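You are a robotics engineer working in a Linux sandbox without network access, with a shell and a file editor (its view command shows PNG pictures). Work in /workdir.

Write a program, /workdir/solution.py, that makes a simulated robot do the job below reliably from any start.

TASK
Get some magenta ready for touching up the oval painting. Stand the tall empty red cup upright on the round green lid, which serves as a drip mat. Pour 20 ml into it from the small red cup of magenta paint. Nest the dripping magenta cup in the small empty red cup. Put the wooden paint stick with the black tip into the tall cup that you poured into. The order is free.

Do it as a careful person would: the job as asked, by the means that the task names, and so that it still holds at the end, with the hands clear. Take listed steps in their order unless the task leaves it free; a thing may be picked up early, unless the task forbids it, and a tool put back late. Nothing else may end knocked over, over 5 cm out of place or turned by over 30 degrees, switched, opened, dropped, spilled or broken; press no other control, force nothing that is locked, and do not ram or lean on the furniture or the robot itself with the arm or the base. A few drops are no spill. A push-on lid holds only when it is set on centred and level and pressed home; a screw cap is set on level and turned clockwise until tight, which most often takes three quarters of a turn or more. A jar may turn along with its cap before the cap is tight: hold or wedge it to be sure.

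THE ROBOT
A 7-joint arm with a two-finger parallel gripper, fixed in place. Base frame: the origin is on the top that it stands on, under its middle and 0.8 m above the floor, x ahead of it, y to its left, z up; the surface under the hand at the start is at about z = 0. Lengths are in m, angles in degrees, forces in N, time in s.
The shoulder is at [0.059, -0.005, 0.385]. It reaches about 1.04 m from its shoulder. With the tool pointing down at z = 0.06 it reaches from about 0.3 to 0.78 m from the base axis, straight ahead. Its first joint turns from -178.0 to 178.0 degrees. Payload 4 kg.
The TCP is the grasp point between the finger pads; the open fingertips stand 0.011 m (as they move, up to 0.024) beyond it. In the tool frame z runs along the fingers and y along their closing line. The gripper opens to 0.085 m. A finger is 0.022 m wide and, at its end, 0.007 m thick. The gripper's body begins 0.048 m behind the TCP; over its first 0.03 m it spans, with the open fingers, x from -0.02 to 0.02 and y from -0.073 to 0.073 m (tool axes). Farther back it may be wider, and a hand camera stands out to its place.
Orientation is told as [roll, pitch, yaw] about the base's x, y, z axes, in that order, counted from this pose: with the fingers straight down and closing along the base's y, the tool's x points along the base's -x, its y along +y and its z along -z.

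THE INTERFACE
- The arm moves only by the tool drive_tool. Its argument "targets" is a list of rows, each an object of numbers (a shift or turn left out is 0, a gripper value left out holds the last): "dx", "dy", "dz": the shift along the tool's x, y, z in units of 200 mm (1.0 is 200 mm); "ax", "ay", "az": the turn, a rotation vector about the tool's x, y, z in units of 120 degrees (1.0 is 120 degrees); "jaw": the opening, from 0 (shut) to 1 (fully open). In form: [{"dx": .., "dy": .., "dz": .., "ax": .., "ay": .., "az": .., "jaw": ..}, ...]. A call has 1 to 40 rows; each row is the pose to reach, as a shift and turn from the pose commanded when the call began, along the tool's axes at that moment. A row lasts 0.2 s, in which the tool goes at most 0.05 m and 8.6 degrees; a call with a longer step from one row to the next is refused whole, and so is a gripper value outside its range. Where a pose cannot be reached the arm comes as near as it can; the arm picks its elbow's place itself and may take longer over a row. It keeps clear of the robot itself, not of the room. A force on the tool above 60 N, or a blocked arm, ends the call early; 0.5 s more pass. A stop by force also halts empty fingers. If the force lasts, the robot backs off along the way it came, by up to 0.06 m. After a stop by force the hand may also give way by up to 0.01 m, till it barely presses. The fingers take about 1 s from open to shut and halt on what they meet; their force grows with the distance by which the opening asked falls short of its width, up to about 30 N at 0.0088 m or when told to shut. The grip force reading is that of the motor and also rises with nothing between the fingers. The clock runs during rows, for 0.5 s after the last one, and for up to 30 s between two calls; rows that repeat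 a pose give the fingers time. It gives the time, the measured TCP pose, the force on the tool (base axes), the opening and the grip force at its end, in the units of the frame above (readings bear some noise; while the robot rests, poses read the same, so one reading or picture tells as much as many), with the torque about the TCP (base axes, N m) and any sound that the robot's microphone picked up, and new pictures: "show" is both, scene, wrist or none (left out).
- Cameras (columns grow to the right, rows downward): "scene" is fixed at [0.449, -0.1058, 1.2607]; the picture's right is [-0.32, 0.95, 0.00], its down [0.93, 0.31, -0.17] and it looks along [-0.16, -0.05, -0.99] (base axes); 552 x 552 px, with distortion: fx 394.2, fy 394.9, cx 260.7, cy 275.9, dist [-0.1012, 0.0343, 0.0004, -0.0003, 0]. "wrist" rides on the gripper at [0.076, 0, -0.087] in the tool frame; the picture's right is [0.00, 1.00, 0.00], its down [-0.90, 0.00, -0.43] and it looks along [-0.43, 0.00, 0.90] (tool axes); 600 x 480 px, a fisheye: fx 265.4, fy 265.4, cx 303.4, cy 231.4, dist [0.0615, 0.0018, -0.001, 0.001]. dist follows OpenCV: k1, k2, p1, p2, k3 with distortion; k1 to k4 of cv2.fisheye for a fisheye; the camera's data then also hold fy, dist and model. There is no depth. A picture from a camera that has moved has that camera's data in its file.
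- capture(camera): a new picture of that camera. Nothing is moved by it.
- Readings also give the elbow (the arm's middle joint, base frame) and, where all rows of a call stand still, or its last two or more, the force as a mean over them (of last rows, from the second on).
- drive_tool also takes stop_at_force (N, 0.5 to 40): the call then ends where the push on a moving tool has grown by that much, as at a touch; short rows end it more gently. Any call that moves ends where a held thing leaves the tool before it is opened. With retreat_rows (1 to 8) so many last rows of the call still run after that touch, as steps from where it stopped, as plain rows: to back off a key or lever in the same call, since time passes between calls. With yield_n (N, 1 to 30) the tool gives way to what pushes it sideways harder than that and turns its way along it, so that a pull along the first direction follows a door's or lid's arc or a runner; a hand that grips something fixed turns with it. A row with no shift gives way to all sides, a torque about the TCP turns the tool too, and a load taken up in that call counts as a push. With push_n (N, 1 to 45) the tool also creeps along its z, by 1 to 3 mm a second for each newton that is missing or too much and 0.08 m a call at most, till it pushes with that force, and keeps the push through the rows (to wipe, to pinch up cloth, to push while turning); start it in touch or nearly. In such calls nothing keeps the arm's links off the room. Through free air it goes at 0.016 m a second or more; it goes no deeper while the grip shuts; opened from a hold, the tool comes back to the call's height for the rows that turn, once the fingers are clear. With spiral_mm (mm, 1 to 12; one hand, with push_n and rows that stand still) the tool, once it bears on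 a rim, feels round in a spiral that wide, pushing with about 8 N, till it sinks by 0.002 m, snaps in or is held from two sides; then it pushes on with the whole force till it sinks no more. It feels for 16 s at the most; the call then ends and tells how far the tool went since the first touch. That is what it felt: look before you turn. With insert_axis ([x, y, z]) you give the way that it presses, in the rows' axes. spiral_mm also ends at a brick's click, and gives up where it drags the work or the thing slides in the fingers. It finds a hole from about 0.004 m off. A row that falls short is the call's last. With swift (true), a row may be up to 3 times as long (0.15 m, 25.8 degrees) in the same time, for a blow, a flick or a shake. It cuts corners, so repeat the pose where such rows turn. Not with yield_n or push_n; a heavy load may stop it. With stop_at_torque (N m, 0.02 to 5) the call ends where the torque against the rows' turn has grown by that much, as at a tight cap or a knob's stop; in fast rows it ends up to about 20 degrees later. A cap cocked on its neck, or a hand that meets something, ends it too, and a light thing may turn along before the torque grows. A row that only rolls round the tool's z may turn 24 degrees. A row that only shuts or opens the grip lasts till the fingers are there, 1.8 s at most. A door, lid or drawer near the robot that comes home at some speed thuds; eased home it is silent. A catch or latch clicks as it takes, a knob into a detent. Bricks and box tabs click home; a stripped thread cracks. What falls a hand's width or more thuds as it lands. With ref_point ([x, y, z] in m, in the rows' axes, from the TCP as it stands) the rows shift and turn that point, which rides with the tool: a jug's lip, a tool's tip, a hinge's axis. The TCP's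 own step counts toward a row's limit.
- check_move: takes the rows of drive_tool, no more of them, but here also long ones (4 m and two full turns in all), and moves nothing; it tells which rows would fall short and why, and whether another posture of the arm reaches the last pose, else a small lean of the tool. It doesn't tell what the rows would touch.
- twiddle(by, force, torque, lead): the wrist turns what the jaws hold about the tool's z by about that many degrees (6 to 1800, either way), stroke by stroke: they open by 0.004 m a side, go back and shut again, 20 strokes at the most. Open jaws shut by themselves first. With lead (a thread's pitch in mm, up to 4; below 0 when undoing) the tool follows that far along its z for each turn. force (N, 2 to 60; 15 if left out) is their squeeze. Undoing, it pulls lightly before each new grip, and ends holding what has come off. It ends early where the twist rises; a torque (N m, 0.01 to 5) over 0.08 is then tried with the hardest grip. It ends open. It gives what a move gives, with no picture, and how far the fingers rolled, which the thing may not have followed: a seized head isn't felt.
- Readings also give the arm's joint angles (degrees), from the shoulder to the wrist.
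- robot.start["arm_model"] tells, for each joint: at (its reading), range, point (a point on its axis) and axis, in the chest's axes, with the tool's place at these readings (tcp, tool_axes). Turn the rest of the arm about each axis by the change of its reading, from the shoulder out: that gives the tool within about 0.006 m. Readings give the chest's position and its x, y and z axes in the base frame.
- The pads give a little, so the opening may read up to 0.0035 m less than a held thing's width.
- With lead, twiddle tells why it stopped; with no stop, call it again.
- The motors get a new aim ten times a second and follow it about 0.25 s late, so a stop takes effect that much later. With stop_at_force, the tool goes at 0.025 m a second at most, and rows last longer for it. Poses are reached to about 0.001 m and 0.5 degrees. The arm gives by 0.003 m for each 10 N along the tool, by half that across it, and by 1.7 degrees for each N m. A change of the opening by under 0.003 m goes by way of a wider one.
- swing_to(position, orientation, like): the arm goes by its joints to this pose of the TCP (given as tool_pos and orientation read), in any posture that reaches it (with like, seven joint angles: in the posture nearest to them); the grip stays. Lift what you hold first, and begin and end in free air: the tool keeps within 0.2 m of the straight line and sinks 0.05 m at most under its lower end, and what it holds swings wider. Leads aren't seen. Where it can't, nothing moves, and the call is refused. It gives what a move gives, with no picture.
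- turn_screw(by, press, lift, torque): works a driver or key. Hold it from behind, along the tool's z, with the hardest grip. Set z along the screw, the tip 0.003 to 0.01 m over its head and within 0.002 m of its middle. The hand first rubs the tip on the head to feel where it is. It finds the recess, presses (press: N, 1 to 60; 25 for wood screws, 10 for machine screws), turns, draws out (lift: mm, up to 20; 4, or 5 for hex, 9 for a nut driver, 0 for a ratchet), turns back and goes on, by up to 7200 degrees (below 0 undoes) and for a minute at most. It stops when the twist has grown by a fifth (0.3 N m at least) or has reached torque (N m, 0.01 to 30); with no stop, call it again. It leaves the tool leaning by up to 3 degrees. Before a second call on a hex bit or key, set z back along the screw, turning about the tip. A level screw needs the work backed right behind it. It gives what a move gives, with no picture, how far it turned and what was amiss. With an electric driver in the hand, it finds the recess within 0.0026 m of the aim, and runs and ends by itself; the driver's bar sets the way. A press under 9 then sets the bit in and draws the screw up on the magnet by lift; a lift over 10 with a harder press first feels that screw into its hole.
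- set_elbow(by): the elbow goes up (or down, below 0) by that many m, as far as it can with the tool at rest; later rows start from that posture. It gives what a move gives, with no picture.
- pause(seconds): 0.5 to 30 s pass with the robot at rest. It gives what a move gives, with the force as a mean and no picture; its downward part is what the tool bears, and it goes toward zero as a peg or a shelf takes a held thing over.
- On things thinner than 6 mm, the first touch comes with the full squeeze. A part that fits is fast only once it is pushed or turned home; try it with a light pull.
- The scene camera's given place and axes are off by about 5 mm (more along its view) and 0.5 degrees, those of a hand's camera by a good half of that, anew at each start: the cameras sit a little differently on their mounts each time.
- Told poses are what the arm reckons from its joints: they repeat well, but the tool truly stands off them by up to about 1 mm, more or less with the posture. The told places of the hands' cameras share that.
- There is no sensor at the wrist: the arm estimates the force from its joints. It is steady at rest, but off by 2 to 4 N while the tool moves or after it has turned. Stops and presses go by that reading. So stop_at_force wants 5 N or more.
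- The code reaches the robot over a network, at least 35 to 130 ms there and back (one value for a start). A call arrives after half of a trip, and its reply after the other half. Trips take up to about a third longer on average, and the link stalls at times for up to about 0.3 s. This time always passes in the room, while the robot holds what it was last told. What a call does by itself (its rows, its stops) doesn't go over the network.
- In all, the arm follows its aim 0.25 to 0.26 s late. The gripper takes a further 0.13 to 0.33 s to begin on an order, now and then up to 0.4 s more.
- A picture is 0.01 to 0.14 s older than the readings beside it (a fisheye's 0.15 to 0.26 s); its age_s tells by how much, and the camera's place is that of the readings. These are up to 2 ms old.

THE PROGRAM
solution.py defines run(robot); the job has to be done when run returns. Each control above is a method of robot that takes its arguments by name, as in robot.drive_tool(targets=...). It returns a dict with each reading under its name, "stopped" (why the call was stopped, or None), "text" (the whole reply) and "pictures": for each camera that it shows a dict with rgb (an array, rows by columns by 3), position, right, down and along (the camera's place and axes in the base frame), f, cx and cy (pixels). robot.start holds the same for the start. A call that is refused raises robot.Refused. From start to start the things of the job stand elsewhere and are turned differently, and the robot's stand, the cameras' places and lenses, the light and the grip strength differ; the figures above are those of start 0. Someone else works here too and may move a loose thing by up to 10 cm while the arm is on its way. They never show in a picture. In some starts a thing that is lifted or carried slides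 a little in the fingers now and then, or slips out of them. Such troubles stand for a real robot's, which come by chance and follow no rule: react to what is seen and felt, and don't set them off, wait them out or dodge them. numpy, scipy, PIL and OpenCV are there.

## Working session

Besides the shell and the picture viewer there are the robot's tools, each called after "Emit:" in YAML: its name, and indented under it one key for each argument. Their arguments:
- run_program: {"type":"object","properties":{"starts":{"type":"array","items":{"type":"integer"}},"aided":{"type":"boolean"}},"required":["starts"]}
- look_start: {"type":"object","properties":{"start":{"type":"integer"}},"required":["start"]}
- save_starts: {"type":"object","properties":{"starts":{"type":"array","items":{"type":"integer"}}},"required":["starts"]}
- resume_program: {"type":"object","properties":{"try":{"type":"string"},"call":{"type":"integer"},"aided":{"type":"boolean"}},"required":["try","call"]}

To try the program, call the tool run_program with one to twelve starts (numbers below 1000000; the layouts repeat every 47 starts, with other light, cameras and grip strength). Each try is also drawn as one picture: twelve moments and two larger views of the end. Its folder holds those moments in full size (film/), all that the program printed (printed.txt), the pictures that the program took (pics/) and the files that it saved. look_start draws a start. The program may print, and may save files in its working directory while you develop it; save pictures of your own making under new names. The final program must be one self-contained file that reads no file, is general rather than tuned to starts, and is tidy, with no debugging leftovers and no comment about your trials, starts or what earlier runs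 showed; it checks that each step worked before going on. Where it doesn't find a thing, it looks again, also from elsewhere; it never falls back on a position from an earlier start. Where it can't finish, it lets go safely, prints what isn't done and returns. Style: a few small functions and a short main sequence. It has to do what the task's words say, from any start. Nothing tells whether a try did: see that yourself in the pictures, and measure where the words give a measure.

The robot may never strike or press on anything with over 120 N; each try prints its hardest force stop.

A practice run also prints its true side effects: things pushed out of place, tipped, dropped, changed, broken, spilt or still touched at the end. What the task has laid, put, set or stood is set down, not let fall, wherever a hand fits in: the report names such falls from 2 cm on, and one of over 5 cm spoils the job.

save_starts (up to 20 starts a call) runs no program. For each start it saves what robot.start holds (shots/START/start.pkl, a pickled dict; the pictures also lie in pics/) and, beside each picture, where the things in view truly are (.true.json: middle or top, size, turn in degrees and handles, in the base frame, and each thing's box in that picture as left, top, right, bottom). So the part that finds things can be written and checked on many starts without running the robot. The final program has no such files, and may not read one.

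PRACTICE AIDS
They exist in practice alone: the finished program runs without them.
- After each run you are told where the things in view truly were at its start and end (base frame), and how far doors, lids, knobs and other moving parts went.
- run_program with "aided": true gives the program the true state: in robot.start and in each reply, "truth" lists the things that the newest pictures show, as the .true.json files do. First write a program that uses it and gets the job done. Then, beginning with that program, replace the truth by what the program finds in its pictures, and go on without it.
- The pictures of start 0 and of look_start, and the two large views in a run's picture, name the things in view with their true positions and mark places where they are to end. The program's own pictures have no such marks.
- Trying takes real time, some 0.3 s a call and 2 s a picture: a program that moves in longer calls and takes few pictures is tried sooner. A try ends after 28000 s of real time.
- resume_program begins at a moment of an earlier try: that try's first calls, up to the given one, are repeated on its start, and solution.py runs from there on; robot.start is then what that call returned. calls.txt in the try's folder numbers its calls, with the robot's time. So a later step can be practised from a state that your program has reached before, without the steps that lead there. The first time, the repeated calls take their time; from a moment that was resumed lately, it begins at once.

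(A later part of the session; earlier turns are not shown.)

```bash
cd /workdir; cat src/a_geometry.py src/b_arm.py src/c_view.py
```

```text
"""Stand the tall cup on the lid, pour 20 ml of magenta into it, nest the magenta cup, add the stick.

Poses are 4x4 matrices in the base frame, lengths are in metres and angles in degrees.
"""
from collections import namedtuple
from dataclasses import dataclass

import cv2
import numpy as np
from numpy.linalg import inv, norm
from scipy import ndimage, optimize, spatial
from scipy.spatial.transform import Rotation

SHOULDER = np.array([0.06, 0.0, 0.385])
UPPER_ARM, FOREARM, HAND_LENGTH = 0.4208, 0.3143, 0.31
MAX_GAP = 0.085


class Trouble(Exception):
    """A step did not go as planned; the message says how."""


# ---------------------------------------------------------------- poses

def shift(x=0.0, y=0.0, z=0.0):
    x, y, z = np.broadcast_arrays(x, y, z)
    pose = np.tile(np.eye(4), x.shape + (1, 1))
    pose[..., :3, 3] = np.stack([x, y, z], -1)
    return pose


def twist(vector):
    """The turn by a rotation vector."""
    vector = np.asarray(vector, float)
    pose = shift(np.zeros(vector.shape[:-1]))
    turns = Rotation.from_rotvec(vector.reshape(-1, 3), degrees=True)
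    pose[..., :3, :3] = turns.as_matrix().reshape(vector.shape + (3,))
    return pose


def yaw(angle):
    return twist(np.multiply.outer(angle, [0, 0, 1]))


def pitch(angle):
    """Tips the z axis toward the x axis."""
    return twist(np.multiply.outer(angle, [0, 1, 0]))


def lean(angle):
    """The hand pointing down with its camera toward +x, the fingers leaning that way by angle."""
    return pitch(-np.asarray(angle)) @ np.diag([1.0, -1, -1, 1])


def place(pose):
    return pose[..., :3, 3]


def turn_of(pose):
    vectors = Rotation.from_matrix(pose[..., :3, :3].reshape(-1, 3, 3)).as_rotvec(degrees=True)
    return vectors.reshape(pose.shape[:-2] + (3,))


def apply(pose, points):
    return points @ np.swapaxes(pose[..., :3, :3], -1, -2) + place(pose)[..., None, :]


def bearing(vector):
    return np.degrees(np.arctan2(vector[..., 1], vector[..., 0]))


def wrap(angle):
    return (angle + 180) % 360 - 180


def heading(pose):
    """Where the camera's side of the hand faces."""
    return bearing(pose[..., :3, 1]) + 90


def ring(radius, z=0.0, count=36):
    angle = np.linspace(0, 2 * np.pi, count, endpoint=False)
    x, y, z = np.broadcast_arrays(np.multiply.outer(radius, np.cos(angle)),
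                                  np.multiply.outer(radius, np.sin(angle)), np.asarray(z)[..., None])
    return np.stack([x, y, z], -1)


def blend(a, b, part):
    part = np.asarray(part)[..., None]
    pose = a @ twist(part * turn_of(inv(a) @ b))
    pose[..., :3, 3] = place(a) + part * (place(b) - place(a))
    return pose


def resample(path, parts):
    """The poses at these parts (0 to 1) of a path's length."""
    marks = np.r_[0, np.cumsum(row_counts(path))]
    index = np.interp(parts * marks[-1], marks, np.arange(len(path)))
    leg = np.minimum(index.astype(int), len(path) - 2)
    return blend(path[leg], path[leg + 1], index - leg)


def densify(path, rows=0.4):
    """The path's own poses and enough between them to test it for collisions."""
    path = np.asarray(path)
    count = int(row_counts(path).sum() / rows) + 2
    return np.concatenate([path, resample(path, np.linspace(0, 1, count))])


def row_counts(path):
    """How many rows each leg of a path takes at full speed."""
    legs = inv(path[:-1]) @ path[1:]
    return np.maximum(norm(place(legs), axis=-1) / 0.048, norm(turn_of(legs), axis=-1) / 8.3) + 1e-6


# ---------------------------------------------------------------- the arm

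def arm_posture(pose):
    """Wrist and elbow for this tool pose with the elbow up, and the wrist's bend."""
    wrist = place(pose) - HAND_LENGTH * pose[..., :3, 2]
    span = norm(wrist - SHOULDER, axis=-1, keepdims=True)
    along = (wrist - SHOULDER) / span
    up = [0, 0, 1] - along[..., 2:] * along
    part = (UPPER_ARM ** 2 - FOREARM ** 2 + span ** 2) / (2 * span)
    rise = np.sqrt(np.maximum(UPPER_ARM ** 2 - part ** 2, 0))
    elbow = SHOULDER + part * along + rise * up / norm(up, axis=-1, keepdims=True)
    cosine = np.sum((wrist - elbow) * pose[..., :3, 2], -1) / norm(wrist - elbow, axis=-1)
    return wrist, elbow, np.degrees(np.arccos(np.clip(cosine, -1, 1)))


def swivel(pose):
    """How far the camera is turned from facing away from the shoulder."""
    return wrap(heading(pose) - bearing(arm_posture(pose)[0] - SHOULDER))


def within_reach(pose):
    """The pose, moved toward or away from the shoulder if the arm would be too folded or stretched."""
    out = yaw(bearing(place(pose) - SHOULDER))
    wrist = np.einsum("...ji,...j->...i", out[..., :3, :3], arm_posture(pose)[0] - SHOULDER)
    across = wrist[..., 1] ** 2 + wrist[..., 2] ** 2
    near, far = (np.sqrt(np.maximum(span ** 2 - across, 0.15 ** 2)) for span in (0.29, 0.715))
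    return out @ shift(np.clip(wrist[..., 0], near, far) - wrist[..., 0]) @ inv(out) @ pose


def arc(start, goal, height):
    """A path that rises to a height, swings round the shoulder and sinks to the goal."""
    part = np.linspace(0, 1, 16)
    ends = np.array([start, goal])
    offsets = place(ends) - SHOULDER
    radius = np.interp(part, [0, 1], norm(offsets[:, :2], axis=1))
    angle = np.radians(np.interp(part, [0, 1], bearing(offsets)))
    facing = bearing(offsets) + wrap(heading(ends) - bearing(offsets))
    attitudes = yaw(-facing) @ shift(*-place(ends).T) @ ends
    z = np.maximum(np.interp(part, [0, 1], place(ends)[:, 2]), height)
    over = (shift(SHOULDER[0] + radius * np.cos(angle), SHOULDER[1] + radius * np.sin(angle), z)
            @ yaw(np.interp(part, [0, 1], facing)) @ blend(*attitudes, part))
    over = within_reach(over)
    climb = np.linspace(0, 1, 6)
    return np.concatenate([blend(start, over[0], climb[:-1]), over, blend(over[-1], goal, climb[1:])])


class Arm:
    """Drives the robot along paths of tool poses."""

    def __init__(self, robot):
        self.robot = robot
        self.note(robot.start)

    def note(self, reply):
        self.reply = reply
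        self.gap = reply["finger_gap"]
        self.pose = shift(*reply["tool_pos"])
        turn = Rotation.from_euler("xyz", reply["orientation"], degrees=True)
        self.pose[:3, :3] = turn.as_matrix() @ np.diag([-1, 1, -1])

    def rows(self, path):
        steps = inv(self.pose) @ path
        values = np.c_[place(steps) / 0.2, turn_of(steps) / 120]
        return [dict(zip(("dx", "dy", "dz", "ax", "ay", "az"), row)) for row in values.tolist()]

    def can_follow(self, path):
        path = np.array([self.pose, *path])
        count = int(np.clip(row_counts(path).sum() / 1.5, 2, 40))
        try:
            reply = self.robot.check_move(targets=self.rows(resample(path, np.linspace(0, 1, count + 1)[1:])))
        except self.robot.Refused:
            return False
        return "fall short" not in reply["text"]

    def follow(self, path, speed=1.0, **options):
        """Moves through the poses, easing in and out; says whether a force limit ended the move."""
        path = np.array([self.pose, *path])
        length = row_counts(path).sum()
        legs = int(np.ceil(length / min(28 * speed, 19)))
        count = int(np.ceil(length / legs / speed / 0.8)) + 1
        pace = np.minimum(np.minimum(np.arange(1, count + 1), np.arange(count, 0, -1)), count / 5)
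        parts = np.r_[np.cumsum(pace) / pace.sum(), 1]
        for leg in range(legs):
            poses = resample(path, (leg + parts) / legs)
            self.note(self.robot.drive_tool(targets=self.rows(poses), **options))
            stopped = self.reply["stopped"]
            if stopped and "stop_at_force" in options and "as was asked" in stopped:
                return True
            error = inv(self.pose) @ poses[-1]
            if stopped or norm(place(error)) > 0.006 or norm(turn_of(error)) > 3:
                raise Trouble(stopped or "the arm fell short of its aim")
        return False

    def set_gap(self, gap):
        self.note(self.robot.drive_tool(targets=[{"jaw": min(gap / MAX_GAP, 1.0)}] * 2))

    def pause(self, seconds):
        self.note(self.robot.pause(seconds=seconds))

    def unwind(self):
        """Brings the empty hand, camera outward, into the posture that leaves the joints most room."""
        here = bearing(place(self.pose) - SHOULDER)
        for angle in np.clip([here, here + 30, here - 30, 0], -80, 80).tolist():
            position = place(shift(*SHOULDER[:2]) @ yaw(angle) @ shift(0.46, 0, 0.37))
            try:
                return self.note(self.robot.swing_to(position=position.tolist(), orientation=[0, 0, wrap(angle + 180)],
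                                                     like=[angle, 22, 0, 85, 0, 73, 0]))
            except self.robot.Refused:
                continue


# ---------------------------------------------------------------- pictures

TABLE, WOOD, RED, MAGENTA, GREEN, PALE, BLACK, SEEN = (1 << bit for bit in range(8))
PAPER_RGB = np.array([168, 138, 101], np.float32)
ZOOM = 2


def hand_shape(gap):
    """Spheres (x, y, z, radius) in the tool frame that cover the hand at this opening."""
    tip = np.interp(gap, [0, 0.03, 0.06, MAX_GAP], [0.024, 0.0235, 0.019, 0.011])
    side = gap / 2
    half = [(x, side + 0.004, tip - back, 0.005) for x in (-0.006, 0.006) for back in (0.005, 0.013, 0.021)]
    half += [(0, side + 0.006, tip - 0.033, 0.012), (0, side + 0.014, tip - 0.052, 0.018),
             (0, side / 2 + 0.034, -0.068, 0.02), (0, side / 2 + 0.012, -0.066, 0.023),
             (0, 0.03, -0.085, 0.028), (0.06, 0.026, -0.151, 0.024)]
    middle = [(0, 0, -0.075, 0.027), (-0.042, 0, -0.1, 0.022), (0.08, 0, -0.1, 0.021), (0.05, 0, -0.115, 0.02)]
    middle += [(0, 0, z, 0.04) for z in (-0.115, -0.15, -0.19, -0.23)] + [(0, 0, -0.275, 0.05), (0, 0, -0.31, 0.055)]
    return np.array(half + [(x, -y, z, radius) for x, y, z, radius in half] + middle)


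def balanced(rgb, paper):
    """The picture with its colours scaled so that the table paper is PAPER_RGB, and the paper's own colour."""
    rgb = cv2.GaussianBlur(rgb.astype(np.float32), (0, 0), 0.7)
    hue, saturation, value = cv2.split(cv2.cvtColor(rgb, cv2.COLOR_RGB2HSV))
    brown = (hue > 15) & (hue < 50) & (saturation > 0.25) & (saturation < 0.65) & (value > 70)
    if brown.mean() > 0.03:
        paper = np.median(rgb[brown], axis=0)
    return rgb * (PAPER_RGB / paper), paper


def colour_classes(rgb):
    hue, saturation, value = cv2.split(cv2.cvtColor(rgb, cv2.COLOR_RGB2HSV))

    def tinted(middle, spread, weakest, strongest, darkest):
        return ((np.abs(wrap(hue - middle)) < spread) & (saturation > weakest)
                & (saturation <= strongest) & (value > darkest))

    table = tinted(34, 13, 0.26, 0.62, 40).astype(np.uint8)
    classes = {TABLE: cv2.erode(table, np.ones((5, 5), np.uint8)),
               WOOD: tinted(34, 14, 0.15, 0.32, 130),
               RED: tinted(6, 13, 0.58, 1, 25),
               MAGENTA: tinted(330, 21, 0.2, 1, 45),
               GREEN: tinted(145, 30, 0.22, 1, 30),
               PALE: (saturation <= 0.2) & (value > 42),
               BLACK: (value < 80) & (saturation < 0.35)}
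    return sum(mask.astype(np.uint8) * np.uint8(bit) for bit, mask in classes.items())


class View:
    """A picture of the wrist camera, its pixels sorted into colour classes."""

    def __init__(self, picture, hand, gap, paper, mount):
        self.lens = {key: picture[key] for key in ("f", "fy", "cx", "cy", "dist")}
        self.pose = shift(*picture["position"])
        self.pose[:3, :3] = np.transpose([picture[axis] for axis in ("right", "down", "along")])
        self.pose = self.pose @ mount
        self.rgb, self.paper = balanced(picture["rgb"], paper)
        self.classes = colour_classes(cv2.resize(self.rgb, None, fx=ZOOM, fy=ZOOM))
        seen = np.zeros_like(self.classes)
        scale = ZOOM * picture["f"]
        cv2.circle(seen, (int(ZOOM * picture["cx"]), int(ZOOM * picture["cy"])), int(1.15 * scale), SEEN, -1)
        spheres = hand_shape(gap)
        spheres = spheres[(spheres[:, 2] > -0.09)]
        centres = apply(hand, spheres[:, :3])
        sizes = 1.15 * scale * np.arcsin(spheres[:, 3] / norm(centres - place(self.pose), axis=1))
        for centre, size in zip(ZOOM * self.pixels(centres), sizes):
            cv2.circle(seen, tuple(centre.astype(int).tolist()), int(size), 0, -1)
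        seen[[0, -1]] = seen[:, [0, -1]] = 0
        self.classes = np.where(seen > 0, self.classes | seen, 0).astype(np.uint8)

    def pixels(self, points):
        x, y, z = np.moveaxis((points - place(self.pose)) @ self.pose[:3, :3], -1, 0)
        off_axis = np.hypot(x, y) + 1e-9
        angle = np.arctan2(off_axis, z)
        bent = np.polyval([*self.lens["dist"][3::-1], 1], np.minimum(angle, 1.5) ** 2) * angle / off_axis
        return np.stack([self.lens["f"] * x * bent + self.lens["cx"], self.lens["fy"] * y * bent + self.lens["cy"]], -1)

    def classes_at(self, points):
        index = np.clip((self.pixels(points) + 0.5) * ZOOM, 0, np.array(self.classes.shape[::-1]) - 1).astype(int)
        return self.classes[index[..., 1], index[..., 0]]

    def colours_at(self, points):
        """The colours at a two-dimensional array of points."""
        return cv2.remap(self.rgb, self.pixels(points).astype(np.float32), None, cv2.INTER_LINEAR)


def table_grid(step, z=0.0):
    """Points all over the part of the room that the arm can reach."""
    x, y = np.meshgrid(np.arange(-0.3, 1.2, step), np.arange(-1.0, 1.0, step), indexing="ij")
    return np.stack([x, y, np.full_like(x, z)], -1)


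def paper_marks(views):
    """Pairs of views, each with the places where both of them put the same marks on the table paper."""
    grid = table_grid(0.002)
    maps = []
    for view in views:
        grey = view.colours_at(grid).mean(axis=-1)
        detail = cv2.GaussianBlur(grey, (0, 0), 0.8) - cv2.GaussianBlur(grey, (0, 0), 5)
        paper = cv2.blur((view.classes_at(grid) & TABLE > 0).astype(np.float32), (15, 15)) > 0.85
        maps.append((view, np.clip(128 + 4 * detail, 0, 255).astype(np.uint8), paper))
    for index, (first, image, paper) in enumerate(maps):
        for second, other, other_paper in maps[:index]:
            corners = cv2.goodFeaturesToTrack(image, 40, 0.05, 12, mask=(paper & other_paper).astype(np.uint8))
            if corners is None:
                continue
            there, found, misfit = cv2.calcOpticalFlowPyrLK(image, other, corners, None, winSize=(15, 15), maxLevel=1)
            good = (found[:, 0] > 0) & (misfit[:, 0] < 12) & (norm(there - corners, axis=-1)[:, 0] < 8)
            yield [(view, grid[0, 0] + 0.002 * spots[good, 0] @ [[0, 1, 0], [1, 0, 0]])
                   for view, spots in ((first, corners), (second, there))]


def mount_error(views):
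    """How the camera truly sits against its told pose, found by making the views agree on the table."""
    pairs = [[(view.pose, apply(inv(view.pose), marks)) for view, marks in pair] for pair in paper_marks(views)]

    def correction(values):
        return shift(*0.003 * values[:3]) @ twist(0.3 * values[3:])

    def on_table(camera, sights):
        rays = sights @ camera[:3, :3].T
        return place(camera)[:2] - rays[:, :2] * place(camera)[2] / rays[:, 2:]

    def misfits(values):
        fix = correction(values)
        gaps = [on_table(a @ fix, a_sights) - on_table(b @ fix, b_sights) for (a, a_sights), (b, b_sights) in pairs]
        return np.concatenate([values / 2, *(gap.ravel() / 0.001 for gap in gaps)])

    rough = optimize.least_squares(misfits, np.zeros(6), loss="soft_l1").x
    return correction(optimize.least_squares(misfits, rough, loss="cauchy").x)
```

```bash
cd /workdir; cat src/d_find.py src/e_map.py
```

```text
# ---------------------------------------------------------------- finding things

Patch = namedtuple("Patch", "points classes wanted enough")

PAINTING_AXES = np.array([0.1935, 0.125])
STICK_TIP, STICK_END = 0.012, -0.138
EDGE_STEPS = (0.001, 0.002, 0.0035)


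@dataclass(eq=False)
class Thing:
    """A thing's frame is at its foot; the stick's lies in the black tip, with x pointing out of that end."""
    name: str
    radius: float
    height: float
    body: np.ndarray
    signs: list
    outline: list
    angles: range = range(1)
    hold_gap: float = 0.0
    open_gap: float = 0.0
    hold_depth: float = 0.0


def edge_patches(outline, classes, inside=True):
    """The classes are seen on one side of outline(margin) and not on the other."""
    return [Patch(np.concatenate([outline(side * step) for step in EDGE_STEPS]), classes, (side < 0) == inside, 1)
            for side in (-1, 1)]


def red_cup(name, radius, foot, height, inside, more_signs=(), **grasp):
    body = ring(np.linspace(foot, radius, 5), np.linspace(0, height, 5), 16).reshape(-1, 3)
    signs = [Patch(ring(0.8 * foot, 0.2 * height, 5), RED, True, 0.1),
             Patch(ring(0.4 * radius, height, 7), inside, True, 0.8), *more_signs]
    outline = edge_patches(lambda margin: ring(radius + margin, height), inside | PALE)
    return Thing(name, radius, height, body, signs, outline, **grasp)


def stick_outline(margin):
    half = 0.009 + margin
    sides = [(x, y, 0.002) for x in np.linspace(STICK_END + 0.012, 0, 14) for y in (-half, half)]
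    ends = [(x, y, 0.002) for x in (STICK_END - margin, STICK_TIP + margin) for y in (-0.002, 0, 0.002)]
    return np.array(sides + ends)


def painting_outline(margin, z=0.064, count=60):
    return ring(1.0, z, count) * [*(PAINTING_AXES + margin), 1]


TALL = red_cup("tall cup", 0.036, 0.024, 0.085, PALE, [Patch(ring(0.012, 0.06, 7), BLACK, False, 1)],
               hold_gap=0.0655, open_gap=MAX_GAP, hold_depth=0.012)
SPARE = red_cup("small empty cup", 0.024, 0.016, 0.048, PALE, hold_gap=0.041, open_gap=0.064, hold_depth=0.0)
PAINT = red_cup("magenta cup", 0.024, 0.016, 0.048, MAGENTA, hold_gap=0.041, open_gap=0.064, hold_depth=0.0)
LID = Thing("green lid", 0.0445, 0.01, ring(np.linspace(0.01, 0.0445, 4), 0.01, 24).reshape(-1, 3),
            signs=[Patch(ring(radius, 0.01, 5), GREEN, True, 0.9) for radius in (0.015, 0.033)],
            outline=edge_patches(lambda margin: ring(0.0445 + 1.5 * margin, 0.01), GREEN))
STICK = Thing("paint stick", 0.009, 0.002, stick_outline(0),
              signs=[Patch(ring(0.003, 0.002, 4), BLACK, True, 0.5),
                     Patch(ring(0.022, 0.002, 8), TABLE | WOOD, True, 0.6),
                     Patch(place(shift(np.linspace(STICK_END + 0.01, -0.04, 7), 0, 0.002)), WOOD, True, 0.9)],
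              outline=edge_patches(stick_outline, WOOD | BLACK | PALE), angles=range(0, 360, 5),
              hold_gap=0.015, open_gap=0.032)
PAINTING = Thing("painting", 0.125, 0.066,
                 np.concatenate([painting_outline(0, 0.06, 240)]
                                + [painting_outline(-inset, 0.066, 240) for inset in np.arange(0, 0.125, 0.006)]),
                 signs=[Patch(ring(radius, 0.066, 8), TABLE | WOOD | PALE, False, 0.7) for radius in (0.05, 0.1)],
                 outline=edge_patches(lambda margin: painting_outline(2.5 * margin), TABLE | WOOD, inside=False),
                 angles=range(0, 180, 10))


def over_painting(points, painting, margin=0.0):
    local = (points[..., :2] - place(painting)[:2]) @ painting[:2, :2]
    return norm(local / (PAINTING_AXES + margin), axis=-1) < 1


def agreement(views, patches, poses, painting=None, floor=0.0):
    """How well (0 to 1) the views, the steep ones most, bear out a thing at each pose."""
    scores = np.ones(len(poses))
    for patch in patches:
        alive = np.flatnonzero(scores > floor)
        points = apply(poses[alive], patch.points)
        seen_share, right_share = np.full(len(alive), 0.01), 0
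        for view in views:
            camera = place(view.pose)
            classes = view.classes_at(points)
            seen = classes & SEEN > 0
            if painting is not None:
                part = (camera[2] - PAINTING.height) / (camera[2] - points[..., 2:])
                seen &= (part[..., 0] > 1) | ~over_painting(camera + part * (points - camera), painting, 0.003)
            sight = camera - place(poses)[alive]
            weight = (sight[:, 2] / norm(sight, axis=1)) ** 4
            seen_share += weight * seen.mean(axis=1)
            right_share += weight * (seen & ((classes & patch.classes > 0) == patch.wanted)).mean(axis=1)
        scores[alive] *= np.minimum(right_share / seen_share / patch.enough, 1)
    return scores


def refine(views, patches, pose, spread, painting=None):
    """The pose near this one that fits best, and its score; spread is the doubt in its shift and turn."""
    random = np.random.default_rng(0)
    middle, scatter = np.zeros(6), np.diag(np.square(spread))
    for _ in range(8):
        trials = random.multivariate_normal(middle, scatter, 15 * np.count_nonzero(spread) ** 2)
        scores = agreement(views, patches, pose @ shift(*trials.T[:3]) @ twist(trials[:, 3:]), painting)
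        best = trials[np.argsort(scores)[-len(trials) // 7:]]
        middle, scatter = best.mean(axis=0), 0.15 * scatter + np.cov(best.T)
    pose = pose @ shift(*middle[:3]) @ twist(middle[3:])
    return pose, agreement(views, patches, pose[None], painting)[0]


def search(views, thing, spots, painting=None):
    """The best pose for a thing at about one of the spots, and its score. Its first two signs are round."""
    poses = shift(*spots.T)
    poses = poses[agreement(views, thing.signs[:2], poses, painting, floor=0.4) > 0.4]
    poses = (poses[:, None] @ yaw(list(thing.angles))).reshape(-1, 4, 4)
    scores = agreement(views, thing.signs + thing.outline, poses, painting, floor=0.15)
    spread = [0.004, 0.004, 0, 0, 0, 3 * (len(thing.angles) > 1)]
    fits = [(None, 0.0)]
    while len(fits) < 4 and len(poses) and scores.max() > 0.4 * fits[-1][1]:
        best = poses[scores.argmax()]
        fits.append(refine(views, thing.signs + thing.outline, best, spread, painting))
        scores[norm(place(poses) - place(best), axis=1) < 0.04] = 0
    return max(fits, key=lambda fit: fit[1])


# ---------------------------------------------------------------- free space

class Clutter:
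    """Whatever stands on the table, as the cells that no view has seen the table paper through."""

    CELL = 0.01

    def __init__(self, views):
        self.cells = table_grid(self.CELL)[:, :, None] + np.outer(np.arange(0.005, 0.27, self.CELL), [0, 0, 1])
        self.solid = np.ones(self.cells.shape[:3], bool)
        paper = sum(view.classes_at(self.cells[:, :, 0]) & TABLE for view in views) >= 2
        parts, _ = ndimage.label(ndimage.binary_opening(paper))
        main = parts == np.bincount(parts[parts > 0]).argmax()
        self.table = cv2.fillConvexPoly(np.zeros(main.shape, np.uint8), cv2.convexHull(np.argwhere(main.T)), 1) > 0
        self.solid &= ndimage.binary_dilation(self.table, iterations=5)[..., None]
        for view in views:
            self.carve(view)

    def carve(self, view):
        self.solid[self.solid] = view.classes_at(self.cells[self.solid]) & TABLE == 0

    def on_table(self, points):
        index = np.round((points[..., :2] - self.cells[0, 0, 0, :2]) / self.CELL).astype(int)
        return ndimage.binary_dilation(self.table, iterations=3)[tuple(np.clip(index, 0, np.array(self.table.shape) - 1).T)]

    def erase(self, is_known):
        self.solid[self.solid] = ~is_known(self.cells[self.solid])

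    def surface(self):
        """The outer cells of what rises from the table, with all that may jut out from the tall pieces."""
        rising = np.logical_and.accumulate(self.solid, axis=2) & ndimage.binary_erosion(self.table, iterations=2)[..., None]
        near_tall = ndimage.distance_transform_edt(~rising[..., 12]) <= 6
        kept = ndimage.binary_dilation(rising, iterations=2, mask=self.solid) | (self.solid & near_tall[..., None])
        return self.cells[kept & ~ndimage.binary_erosion(kept)]


def over_stand(points):
    return (np.abs(points[..., :2] - [0.015, 0.044]) < [0.125, 0.194]).all(axis=-1)


def stand_points():
    """The robot's plate, the camera's pole and the arm's column."""
    plate = np.mgrid[-0.09:0.12:22j, -0.13:0.218:36j, 0.02:0.1:5j].reshape(3, -1).T
    pole = ring(0.03, np.arange(0.1, 1.0, 0.015), 12) + [-0.052, 0.17, 0]
    column = ring(0.05, np.arange(0.1, 0.44, 0.015), 16) + SHOULDER * [1, 1, 0]
    return np.concatenate([plate, pole.reshape(-1, 3), column.reshape(-1, 3)])


class Room:
    """Tells how much room the hand, the forearm and a held thing have along a path."""

    AMPLE = 0.03

    def __init__(self, points):
        self.tree = spatial.cKDTree(points)

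    def around(self, points):
        return self.tree.query(points, distance_upper_bound=0.09)[0].clip(max=0.09)

    def gaps(self, path, gap, load=None):
        """The least distance to an obstacle for each part of the hand, or of its load (points in the tool frame)."""
        poses = densify(path)
        if load is not None:
            return self.around(apply(poses, load)).min(axis=0).clip(max=self.AMPLE)
        spheres = hand_shape(gap)
        centres = apply(poses, spheres[:, :3])
        table = np.where(spheres[:, 3] > 0.012, centres[..., 2], 1)
        wrist, elbow, _ = arm_posture(poses)
        forearm = self.around(np.linspace(wrist, elbow, 6, axis=1)[:, 1:]) - 0.055
        hand = np.minimum(self.around(centres), table) - spheres[:, 3]
        return np.c_[hand, forearm].min(axis=0).clip(max=self.AMPLE)


def strain(path):
    """0 where the joints have ample room all along the path, 1 where one of them comes to its end."""
    poses = densify(path)
    wrist, _, bend = arm_posture(poses)
    span = norm(wrist - SHOULDER, axis=-1)
    return max(np.max([(span - 0.68) / 0.049, (0.31 - span) / 0.055, (bend - 90) / 23,
                       (np.abs(swivel(poses)) - 60) / 105]), 0)
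```

```bash
cd /workdir; cat src/f_bench.py src/g_skills.py src/h_job.py
```

```text
# ---------------------------------------------------------------- looking and planning

# The way to the work, the work and the way out, as tool poses; grip is the tool's pose in the held thing's frame.
Move = namedtuple("Move", "anchor grip way_in way_out")
HEADINGS = np.arange(0, 360, 10)
FOUND = 0.4


def from_shoulder(angle, radius, z, side=0.0):
    return shift(*SHOULDER[:2]) @ yaw(angle) @ shift(radius, side, z)


def middle(thing, pose):
    return place(pose @ shift((STICK_TIP + STICK_END) / 2 if thing is STICK else 0))


class Bench:
    """What the robot knows of the table and of the thing in its hand."""

    def __init__(self, arm):
        self.arm = arm
        self.paper, self.mount = PAPER_RGB, np.eye(4)
        self.clutter = None
        self.poses = {}
        self.held = self.grip = None
        self.poured = 0.0

    def shoot(self):
        return self.arm.robot.capture(camera="wrist")["pictures"]["wrist"], self.arm.pose, self.arm.gap

    def develop(self, shot):
        view = View(*shot, self.paper, self.mount)
        self.paper = view.paper
        if self.clutter:
            self.clutter.carve(view)
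        return view

    def look(self):
        return self.develop(self.shoot())

    def visit(self, poses, count):
        """Pictures from the first poses that the arm can reach, keeping above all clutter."""
        shots = []
        for pose in poses:
            path = arc(self.arm.pose, within_reach(pose), 0.3)
            if len(shots) < count and self.arm.can_follow(path):
                self.arm.follow(path)
                shots.append(self.shoot())
        return shots

    def sweep(self, offset=0):
        """Pictures of the whole table."""
        angles = np.array([-80, -40, 0, 40, 80]) + offset
        near = from_shoulder(angles, 0.32, 0.36) @ yaw([-30, 50, -50, 50, -10]) @ lean(0)
        far = from_shoulder(angles[::-1], 0.5, 0.36) @ lean(30)
        return self.visit([*near, *far], 10)

    def survey(self):
        """Calibrates the camera, maps the clutter and finds the painting and the things of the job."""
        shots = self.sweep()
        self.mount = mount_error([self.develop(shot) for shot in shots])
        views = [self.develop(shot) for shot in shots]
        self.clutter = Clutter(views)
        for thing in (PAINTING, TALL, PAINT, SPARE, LID, STICK):
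            self.search_table(thing, views)

    def search_table(self, thing, views):
        spots = table_grid(0.025 if thing is PAINTING else 0.008).reshape(-1, 3)
        pose, score = self.search(thing, views, spots[self.clutter.on_table(spots)])
        if score > 0.6 * FOUND:
            self.poses[thing] = pose

    def search(self, thing, views, spots):
        painting = None if thing is PAINTING else self.poses.get(PAINTING)
        if thing is SPARE and TALL in self.poses:
            spots = spots[norm((spots - place(self.poses[TALL]))[:, :2], axis=1) > TALL.radius + 0.01]
        return search(views, thing, spots, painting)

    def search_near(self, thing, views):
        """Looks for the thing as far from its last place as someone may have moved it; says whether it is there."""
        last = place(self.poses[thing])
        spots = np.mgrid[-0.15:0.15:0.006, -0.15:0.15:0.006, 0:1].reshape(3, -1).T
        pose, score = self.search(thing, views, last + spots[norm(spots, axis=1) < 0.15])
        if score > FOUND:
            self.poses[thing] = pose
        return score > FOUND

    def inspect(self, target, count):
        """Views of a place on the table from above, the hand being empty."""
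        offset = target - SHOULDER
        radius = norm(offset[:2])
        attitude = lean(np.interp(radius, [0.35, 0.7, 0.9], [5, 25, 45]))
        stations = [(-0.13, 0.1), (-0.13, -0.1), (-0.06, 0)][-count:] + [(0.03, -0.1), (0.03, 0.1), (0.1, 0)]
        poses = [from_shoulder(bearing(offset), radius + out, 0.29, side) @ attitude for out, side in stations]
        return [self.develop(shot) for shot in self.visit(poses, count)]

    def locate(self, thing, count=2):
        """Finds the thing afresh: near its last place, else anywhere on the table."""
        for offset in (15, -15, None):
            if thing in self.poses and self.search_near(thing, self.inspect(middle(thing, self.poses[thing]), count)):
                return self.poses[thing]
            if offset:
                self.search_table(thing, [self.develop(shot) for shot in self.sweep(offset)])
        raise Trouble(f"the {thing.name} is not to be seen")

    def confirm(self, thing, view):
        """Refines the thing's pose from a close view; says whether it is still where it was."""
        spread = [0.003, 0.003, 0, 0, 0, 1.5 * (thing is STICK)]
        pose, score = refine([view], thing.outline, self.poses[thing], spread, self.poses.get(PAINTING))
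        still = score > FOUND and norm(place(pose) - place(self.poses[thing])) < 0.012
        if still:
            self.poses[thing] = pose
        return still

    def room(self, *ignored):
        """All obstacles but the held thing and the ignored ones."""
        clutter = self.clutter
        clutter.erase(over_stand)
        points = [stand_points()]
        for thing, pose in self.poses.items():
            if thing is self.held:
                continue
            body = apply(pose, thing.body)
            footprint = spatial.cKDTree(body[:, :2])
            clutter.erase(lambda cells: footprint.query(cells[:, :2], distance_upper_bound=0.014)[0] < 1)
            if thing not in ignored:
                points.append(body)
        return Room(np.concatenate(points + [clutter.surface()]))

    def load(self):
        return None if self.held is None else apply(inv(self.grip), self.held.body)

    def cost(self, room, thing, move, taking):
        """Near 0 for a move with ample room, infinite for one that cannot be made."""
        path = np.array([*move.way_in, *move.way_out])
        effort = strain(path)
        if effort > 1:
            return np.inf
        overhead = within_reach(shift(z=0.12) @ path[0])
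        gaps = room.gaps([overhead, *path], thing.open_gap)
        if move.grip is not None:
            carried = [move.way_in[-1], *move.way_out] if taking else move.way_in
            gaps = np.r_[gaps, room.gaps(carried, None, apply(inv(move.grip), thing.body)).min()]
        if gaps.min() < -0.006:
            return np.inf
        crowding = (1 - gaps / room.AMPLE) ** 2
        return crowding.max() + 3 * crowding.mean() + 1500 * max(0.003 - gaps.min(), 0) + 0.6 * effort ** 3

    def ranked(self, room, thing, moves, taking):
        costs = [self.cost(room, thing, move, taking) for move in moves]
        return [(costs[index], moves[index]) for index in np.argsort(costs) if np.isfinite(costs[index])]

    def approach(self, room, ranking):
        """Brings the hand to the start of the best move that the arm can make, and returns that move."""
        for _, move in ranking[:25]:
            ways = [arc(self.arm.pose, move.way_in[0], height) for height in np.arange(0.1, 0.42, 0.06)]
            gaps = np.array([self.narrowest(room, way) for way in ways])
            for way in (ways[np.argmax(gaps >= gaps.max() - 0.002)], ways[-1]):
                if self.arm.can_follow([*way, *move.way_in[1:], *move.way_out]):
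                    self.arm.follow(way, 0.55 if self.held else 1.0)
                    return move
        raise Trouble("the hand has no clear way there")

    def narrowest(self, room, way):
        gap = room.gaps(way, self.arm.gap).min()
        return gap if self.held is None else min(gap, room.gaps(way, None, self.load()).min())


# ---------------------------------------------------------------- moves

NESTED_HEIGHT = 0.026
CUP_FLOOR = 0.002
TARGET_ML = 20.0
GUARD_FORCE = 10


def upright(pose):
    return shift(*place(pose))


def backed(pose, distance=0.07):
    return pose @ shift(z=-distance)


def way_from_painting(bench, thing, pose, wanted):
    """The shortest shift that takes a round thing's middle the wanted distance from the painting's edge."""
    if PAINTING not in bench.poses or thing is STICK:
        return np.zeros(3)
    edge = apply(bench.poses[PAINTING], painting_outline(0, 0, 720))
    offsets = (place(pose) - edge) * [1, 1, 0]
    nearest = offsets[norm(offsets, axis=1).argmin()]
    side = -1 if over_painting(place(pose), bench.poses[PAINTING]) else 1
    return side * nearest / norm(nearest) * max(wanted - side * norm(nearest), 0)


def fingertip(tilt):
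    """The leaning hand with the lowest corner of its nearly shut fingertips at the origin."""
    return lean(tilt) @ shift(0.011 * np.sign(tilt), 0, -0.0235)


def cup_grip(cup, tilt):
    return shift(z=cup.height) @ lean(tilt) @ shift(z=cup.hold_depth)


def taking_moves(bench, thing, grip):
    pose = bench.poses[thing]
    aside = way_from_painting(bench, thing, pose, thing.radius + 0.012)
    moves = []
    for anchor in [np.eye(4)] if thing is STICK else yaw(HEADINGS):
        grasp = pose @ anchor @ grip
        lifts = [shift(z=0.004), shift(*aside[:2], 0.004), shift(*aside[:2], 0.075)]
        moves.append(Move(anchor, grip, [backed(grasp), grasp], [lift @ grasp for lift in lifts]))
    return moves


def lookout(target, thing):
    """From here the camera sees the target beyond the held thing."""
    return shift(z=target.height) @ lean(20) @ shift(-0.025, 0, -0.085 - max(thing.height, 0.04))


def setting_path(height):
    return [shift(z=height + 0.075), shift(z=height + 0.035), shift(z=height)]


def pouring_pose(angle):
    """The magenta cup, tipped by the angle with its lip low over the tall cup, in the tall cup's frame."""
    rise = min(PAINT.height * np.cos(np.radians(angle)), 0.022 / np.tan(np.radians(angle + 9)))
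    return shift(-0.01, 0, TALL.height + 0.008 + rise) @ pitch(angle) @ shift(-PAINT.radius, 0, -PAINT.height)


def pouring_path(first, last):
    return [pouring_pose(angle) for angle in np.linspace(first, last, 9)]


def dipping_path():
    """The stick going in steeply and then leaning toward the rim, in the tall cup's frame."""
    stages = [(0.004, TALL.height + 0.03, 12), (0.008, 0.015, 12), (0.012, CUP_FLOOR + 0.004, 24)]
    return [shift(x, 0, z) @ pitch(90 - slant) @ shift(-STICK_TIP) for x, z, slant in stages]


JOBS = {"stand": (TALL, LID, setting_path(LID.height)),
        "pour": (PAINT, TALL, pouring_path(0, 64)),
        "nest": (PAINT, SPARE, setting_path(NESTED_HEIGHT)),
        "dip": (STICK, TALL, dipping_path())}


def job_moves(bench, job, grip):
    thing, target, path = JOBS[job]
    moves = []
    for anchor in yaw(HEADINGS):
        frame = bench.poses[target] @ anchor
        work = [frame @ pose @ grip for pose in path]
        leave = work[0] if job == "pour" else backed(work[-1])
        moves.append(Move(anchor, grip, [frame @ lookout(target, thing), *work], [leave]))
    return moves


def job_room(bench, job):
    thing, target, _ = JOBS[job]
    return bench.room(thing, target)


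# ---------------------------------------------------------------- skills

def take(bench, thing, grips, jobs):
    """Picks the thing up with the grip that best suits both the taking and the jobs that follow."""
    arm = bench.arm
    room = bench.room(thing)
    rooms = {job: job_room(bench, job) for job in jobs}
    ranking = []
    for grip, dislike in grips:
        options = bench.ranked(room, thing, taking_moves(bench, thing, grip), taking=True)
        for job in jobs if options else []:
            dislike += min(bench.cost(rooms[job], thing, move, False) for move in job_moves(bench, job, grip))
        ranking += [(cost + dislike, move) for cost, move in options if np.isfinite(dislike)]
    if not ranking:
        raise NoGrasp(f"there is no room to grasp the {thing.name}")
    arm.set_gap(thing.open_gap)
    planned = bench.poses[thing]
    move = bench.approach(bench.room(), sorted(ranking, key=lambda option: option[0]))
    if not bench.confirm(thing, bench.look()):
        raise Trouble(f"the {thing.name} is no longer where it was")
    way_in, way_out = (bench.poses[thing] @ inv(planned) @ np.array(way) for way in (move.way_in, move.way_out))
    reach_in(arm, way_in, to_touch=thing is STICK)
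    arm.set_gap(thing.hold_gap)
    bench.held = thing
    bench.grip = inv(bench.poses[thing] @ move.anchor) @ arm.pose
    if not 0 < arm.gap - thing.hold_gap + 0.0005 < 0.008:
        raise Trouble(f"the fingers did not close on the {thing.name}")
    return way_out


class NoGrasp(Trouble):
    """The hand cannot get at a thing where it lies."""


def reach_in(arm, way_in, to_touch):
    """Goes to the last pose, gently at the end; with to_touch, on until the fingertips meet what lies there."""
    goal = way_in[-1]
    arm.follow([way_in[0], backed(goal, 0.04)], 0.5)
    if arm.follow([shift(z=0.005 * to_touch) @ goal], 0.12, stop_at_force=GUARD_FORCE):
        raise Trouble("the hand met something on its way in")
    if to_touch and not arm.follow([shift(z=-0.005) @ goal], 0.025, stop_at_force=5):
        raise Trouble("the fingertips found nothing to touch")


def check_hold(bench, view):
    """Measures how the held thing now sits in the fingers."""
    thing, hand = bench.held, bench.arm.pose
    if abs(bench.arm.gap - thing.hold_gap - 0.003) > 0.005:
        raise Lost(f"the fingers have let go of the {thing.name}")
    pivot = shift(*place(bench.grip))
    patches = [patch._replace(points=apply(inv(pivot), patch.points)) for patch in thing.outline]
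    expected = hand @ inv(bench.grip) @ pivot
    before = agreement([view], patches, expected[None])[0]
    pose, score = refine([view], patches, expected, [0.003, 0.001, 0.004, 3, 6, 2 * (thing is STICK)])
    bench.debug = (before, score, inv(expected) @ pose)
    if score < 0.15:
        raise Lost(f"the {thing.name} is not in the fingers")


class Lost(Trouble):
    """The held thing has left the fingers."""


def lift(bench, way_out):
    bench.arm.follow(way_out, 0.25)
    check_hold(bench, bench.look())


def release(bench, pose):
    """Lets go of the held thing, which then stands at the pose, and backs away."""
    thing = bench.held
    bench.arm.set_gap(thing.open_gap)
    bench.poses[thing], bench.held = pose, None
    bench.arm.follow([backed(bench.arm.pose)], 0.3)


def bring(bench, job):
    """Carries the held thing to where the job's target is in view; returns the target's frame and that view."""
    thing, target, _ = JOBS[job]
    for _ in range(4):
        room = job_room(bench, job)
        move = bench.approach(bench.room(), bench.ranked(room, thing, job_moves(bench, job, bench.grip), taking=False))
        view = bench.look()
        check_hold(bench, view)
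        if bench.confirm(target, view):
            return bench.poses[target] @ move.anchor, view
        views = [view]
        for offset in (shift(-0.06, 0, -0.06), shift(-0.12, 0, -0.1)):
            path = [within_reach(move.way_in[0] @ offset)]
            if bench.arm.can_follow(path):
                bench.arm.follow(path, 0.4)
                views.append(bench.look())
        if not bench.search_near(target, views):
            break
    raise Trouble(f"the {target.name} is not to be seen")


def slide(bench, thing, spot, travel):
    """Presses the fingertips on a spot of a flat thing (in its frame) and draws it over the table."""
    arm, room, planned = bench.arm, bench.room(thing), bench.poses[thing]
    moves = []
    for attitude in (yaw(HEADINGS)[:, None] @ np.array([fingertip(tilt) for tilt in (-15, 15, 30, 45)])).reshape(-1, 4, 4):
        touch = upright(planned @ shift(*spot, thing.height)) @ attitude
        moves.append(Move(None, None, [backed(touch), touch], [shift(*travel) @ touch, backed(shift(*travel) @ touch)]))
    arm.set_gap(0.0)
    move = bench.approach(bench.room(), bench.ranked(room, thing, moves, taking=False))
    if not bench.confirm(thing, bench.look()):
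        raise Trouble(f"the {thing.name} is no longer where it was")
    reach_in(arm, bench.poses[thing] @ inv(planned) @ np.array(move.way_in), to_touch=True)
    pressed = shift(z=-0.0012) @ arm.pose
    arm.follow([pressed, shift(*travel) @ pressed], 0.08)
    arm.follow([backed(arm.pose)], 0.3)
    arm.set_gap(MAX_GAP)
    bench.poses[thing] = shift(*travel) @ bench.poses[thing]


def paint_volume(view, cup):
    """Millilitres in the tall cup at this pose, from the height at which its wall meets the paint."""
    heights = np.arange(-0.01, 0.04, 0.0002)
    radii = np.interp(heights, [-0.085, 0.085], [0.0105, 0.0345])
    colours = view.colours_at(apply(cup, ring(radii, heights, 72).reshape(-1, 3)).reshape(len(heights), 72, 3))
    tint = 1 - colours[..., 1] / (colours[..., 0] + 1)
    if np.median(tint[0]) < 0.5:
        return 0.0
    green = colours[..., 1]
    half = (np.median(green[:10]) + np.median(green[-20:], axis=0)) / 2
    level = np.median(heights[np.argmax(green > half, axis=0)])
    wet = (heights > CUP_FLOOR) & (heights <= level)
    return 1e6 * np.sum(np.pi * radii[wet] ** 2 * 0.0002)


# ---------------------------------------------------------------- the job

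def cup_grips(cup, tilts):
    return [(cup_grip(cup, tilt), abs(tilt - 20) / 100) for tilt in tilts]


def clear_lid(bench):
    """Draws the lid out from under the painting far enough for the tall cup to stand on its middle."""
    for _ in range(3):
        travel = way_from_painting(bench, LID, bench.locate(LID), TALL.radius + 0.01)
        if norm(travel) < 0.006:
            return
        slide(bench, LID, 0.018 * travel[:2] / norm(travel), travel)
    raise Trouble("the lid stays under the painting")


def stand_tall_cup(bench):
    if bench.held is not TALL:
        clear_lid(bench)
        bench.locate(TALL, 3)
        lift(bench, take(bench, TALL, cup_grips(TALL, (0, 10, 20, 30, 40, 50, 57)), ["stand"]))
    frame, _ = bring(bench, "stand")
    path = frame @ np.array(JOBS["stand"][2]) @ bench.grip
    bench.arm.follow(path[:2], 0.4)
    bench.arm.follow(path[2:], 0.1, stop_at_force=6)
    release(bench, upright(frame @ shift(z=LID.height)))
    if not bench.confirm(TALL, bench.look()):
        bench.locate(TALL)
    if norm((place(bench.poses[TALL]) - place(frame))[:2]) > 0.012:
        raise Trouble("the tall cup is off the middle of the lid")


def clear_spare(bench):
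    """Sets the small empty cup just clear of the painting if it stands under it."""
    travel = way_from_painting(bench, SPARE, bench.locate(SPARE), SPARE.radius + 0.012)
    if norm(travel) > 0.006:
        way_out = take(bench, SPARE, cup_grips(SPARE, (-40, -30, -20, 10, 20, 30, 40, 50)), [])
        bench.arm.follow([*way_out[:2], shift(z=-0.004) @ way_out[1]], 0.1)
        release(bench, upright(bench.arm.pose @ inv(bench.grip)))
        bench.poses[SPARE][2, 3] = 0


def take_paint(bench, jobs):
    if bench.held is not PAINT:
        clear_spare(bench)
        bench.locate(PAINT)
        lift(bench, take(bench, PAINT, cup_grips(PAINT, (10, 20, 30, 40)), jobs))


def pour_paint(bench):
    take_paint(bench, ["pour", "nest"])
    frame, view = bring(bench, "pour")
    watch = bench.arm.pose
    bench.poured = paint_volume(view, bench.poses[TALL])
    angle = 30
    for _ in range(6):
        if bench.poured > TARGET_ML - 0.7:
            return
        angle = max(angle + 0.8 * (TARGET_ML - bench.poured), 48)
        path = frame @ np.array(pouring_path(0, angle)) @ bench.grip
        bench.arm.follow(path[:5], 0.4)
        bench.arm.follow(path[5:], 0.2)
        bench.arm.pause(6)
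        bench.arm.follow(path[:2:-1], 0.4)
        bench.arm.pause(1.5)
        bench.arm.follow([*path[2::-1], watch], 0.4)
        view = bench.look()
        check_hold(bench, view)
        if not bench.confirm(TALL, view):
            raise Trouble("the tall cup is no longer where it was")
        bench.poured = paint_volume(view, bench.poses[TALL])
        print("angle", angle, "poured", bench.poured)
    raise Trouble(f"only {bench.poured:.0f} ml came out")


def nest_cups(bench):
    take_paint(bench, ["nest"])
    frame, _ = bring(bench, "nest")
    path = frame @ np.array(JOBS["nest"][2]) @ bench.grip
    bench.arm.follow(path[:2], 0.3)
    bench.arm.follow([shift(z=-0.008) @ path[2]], 0.06, stop_at_force=5)
    release(bench, upright(frame @ shift(z=NESTED_HEIGHT)))
    if not bench.confirm(PAINT, bench.look()):
        raise Trouble("the magenta cup does not sit in the empty one")


def stick_grips():
    return [(shift(-0.11) @ yaw(turn) @ fingertip(tilt), abs(tilt * (1 - turn / 90) - 35) / 100 + turn / 400)
            for turn in (0, 180) for tilt in (-45, -30, -15, 15, 30, 45)]


def add_stick(bench):
    if bench.held is not STICK:
        pose = bench.locate(STICK)
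        try:
            lift(bench, take(bench, STICK, stick_grips(), ["dip"]))
        except NoGrasp:
            inward = (SHOULDER - place(pose)) * [1, 1, 0]
            slide(bench, STICK, (-0.1, 0), 0.1 * inward / norm(inward))
            raise
    frame, _ = bring(bench, "dip")
    path = frame @ np.array(JOBS["dip"][2]) @ bench.grip
    bench.arm.follow(path[:1], 0.5)
    bench.arm.follow(path[1:], 0.2)
    release(bench, frame @ JOBS["dip"][2][-1])
    bench.inspect(place(frame), 1)


def recover(bench, trouble):
    arm = bench.arm
    if bench.held and (isinstance(trouble, Lost) or "left the tool" in str(trouble) or "did not close" in str(trouble)):
        arm.set_gap(bench.held.open_gap)
        bench.held = None
    try:
        if place(arm.pose)[2] < 0.12:
            arm.follow([backed(arm.pose, 0.06) if bench.held is None else shift(z=0.06) @ arm.pose], 0.3)
    except Trouble:
        pass
    if bench.held is None:
        arm.set_gap(MAX_GAP)


def run(robot):
    bench = Bench(Arm(robot))
    bench.arm.unwind()
    bench.survey()
    for step in (stand_tall_cup, pour_paint, nest_cups, add_stick):
        for _ in range(4):
            try:
                step(bench)
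                break
            except Trouble as trouble:
                print(f"{step.__name__}: {trouble}")
                recover(bench, trouble)
        else:
            print("Not done:", step.__name__)
            return
```

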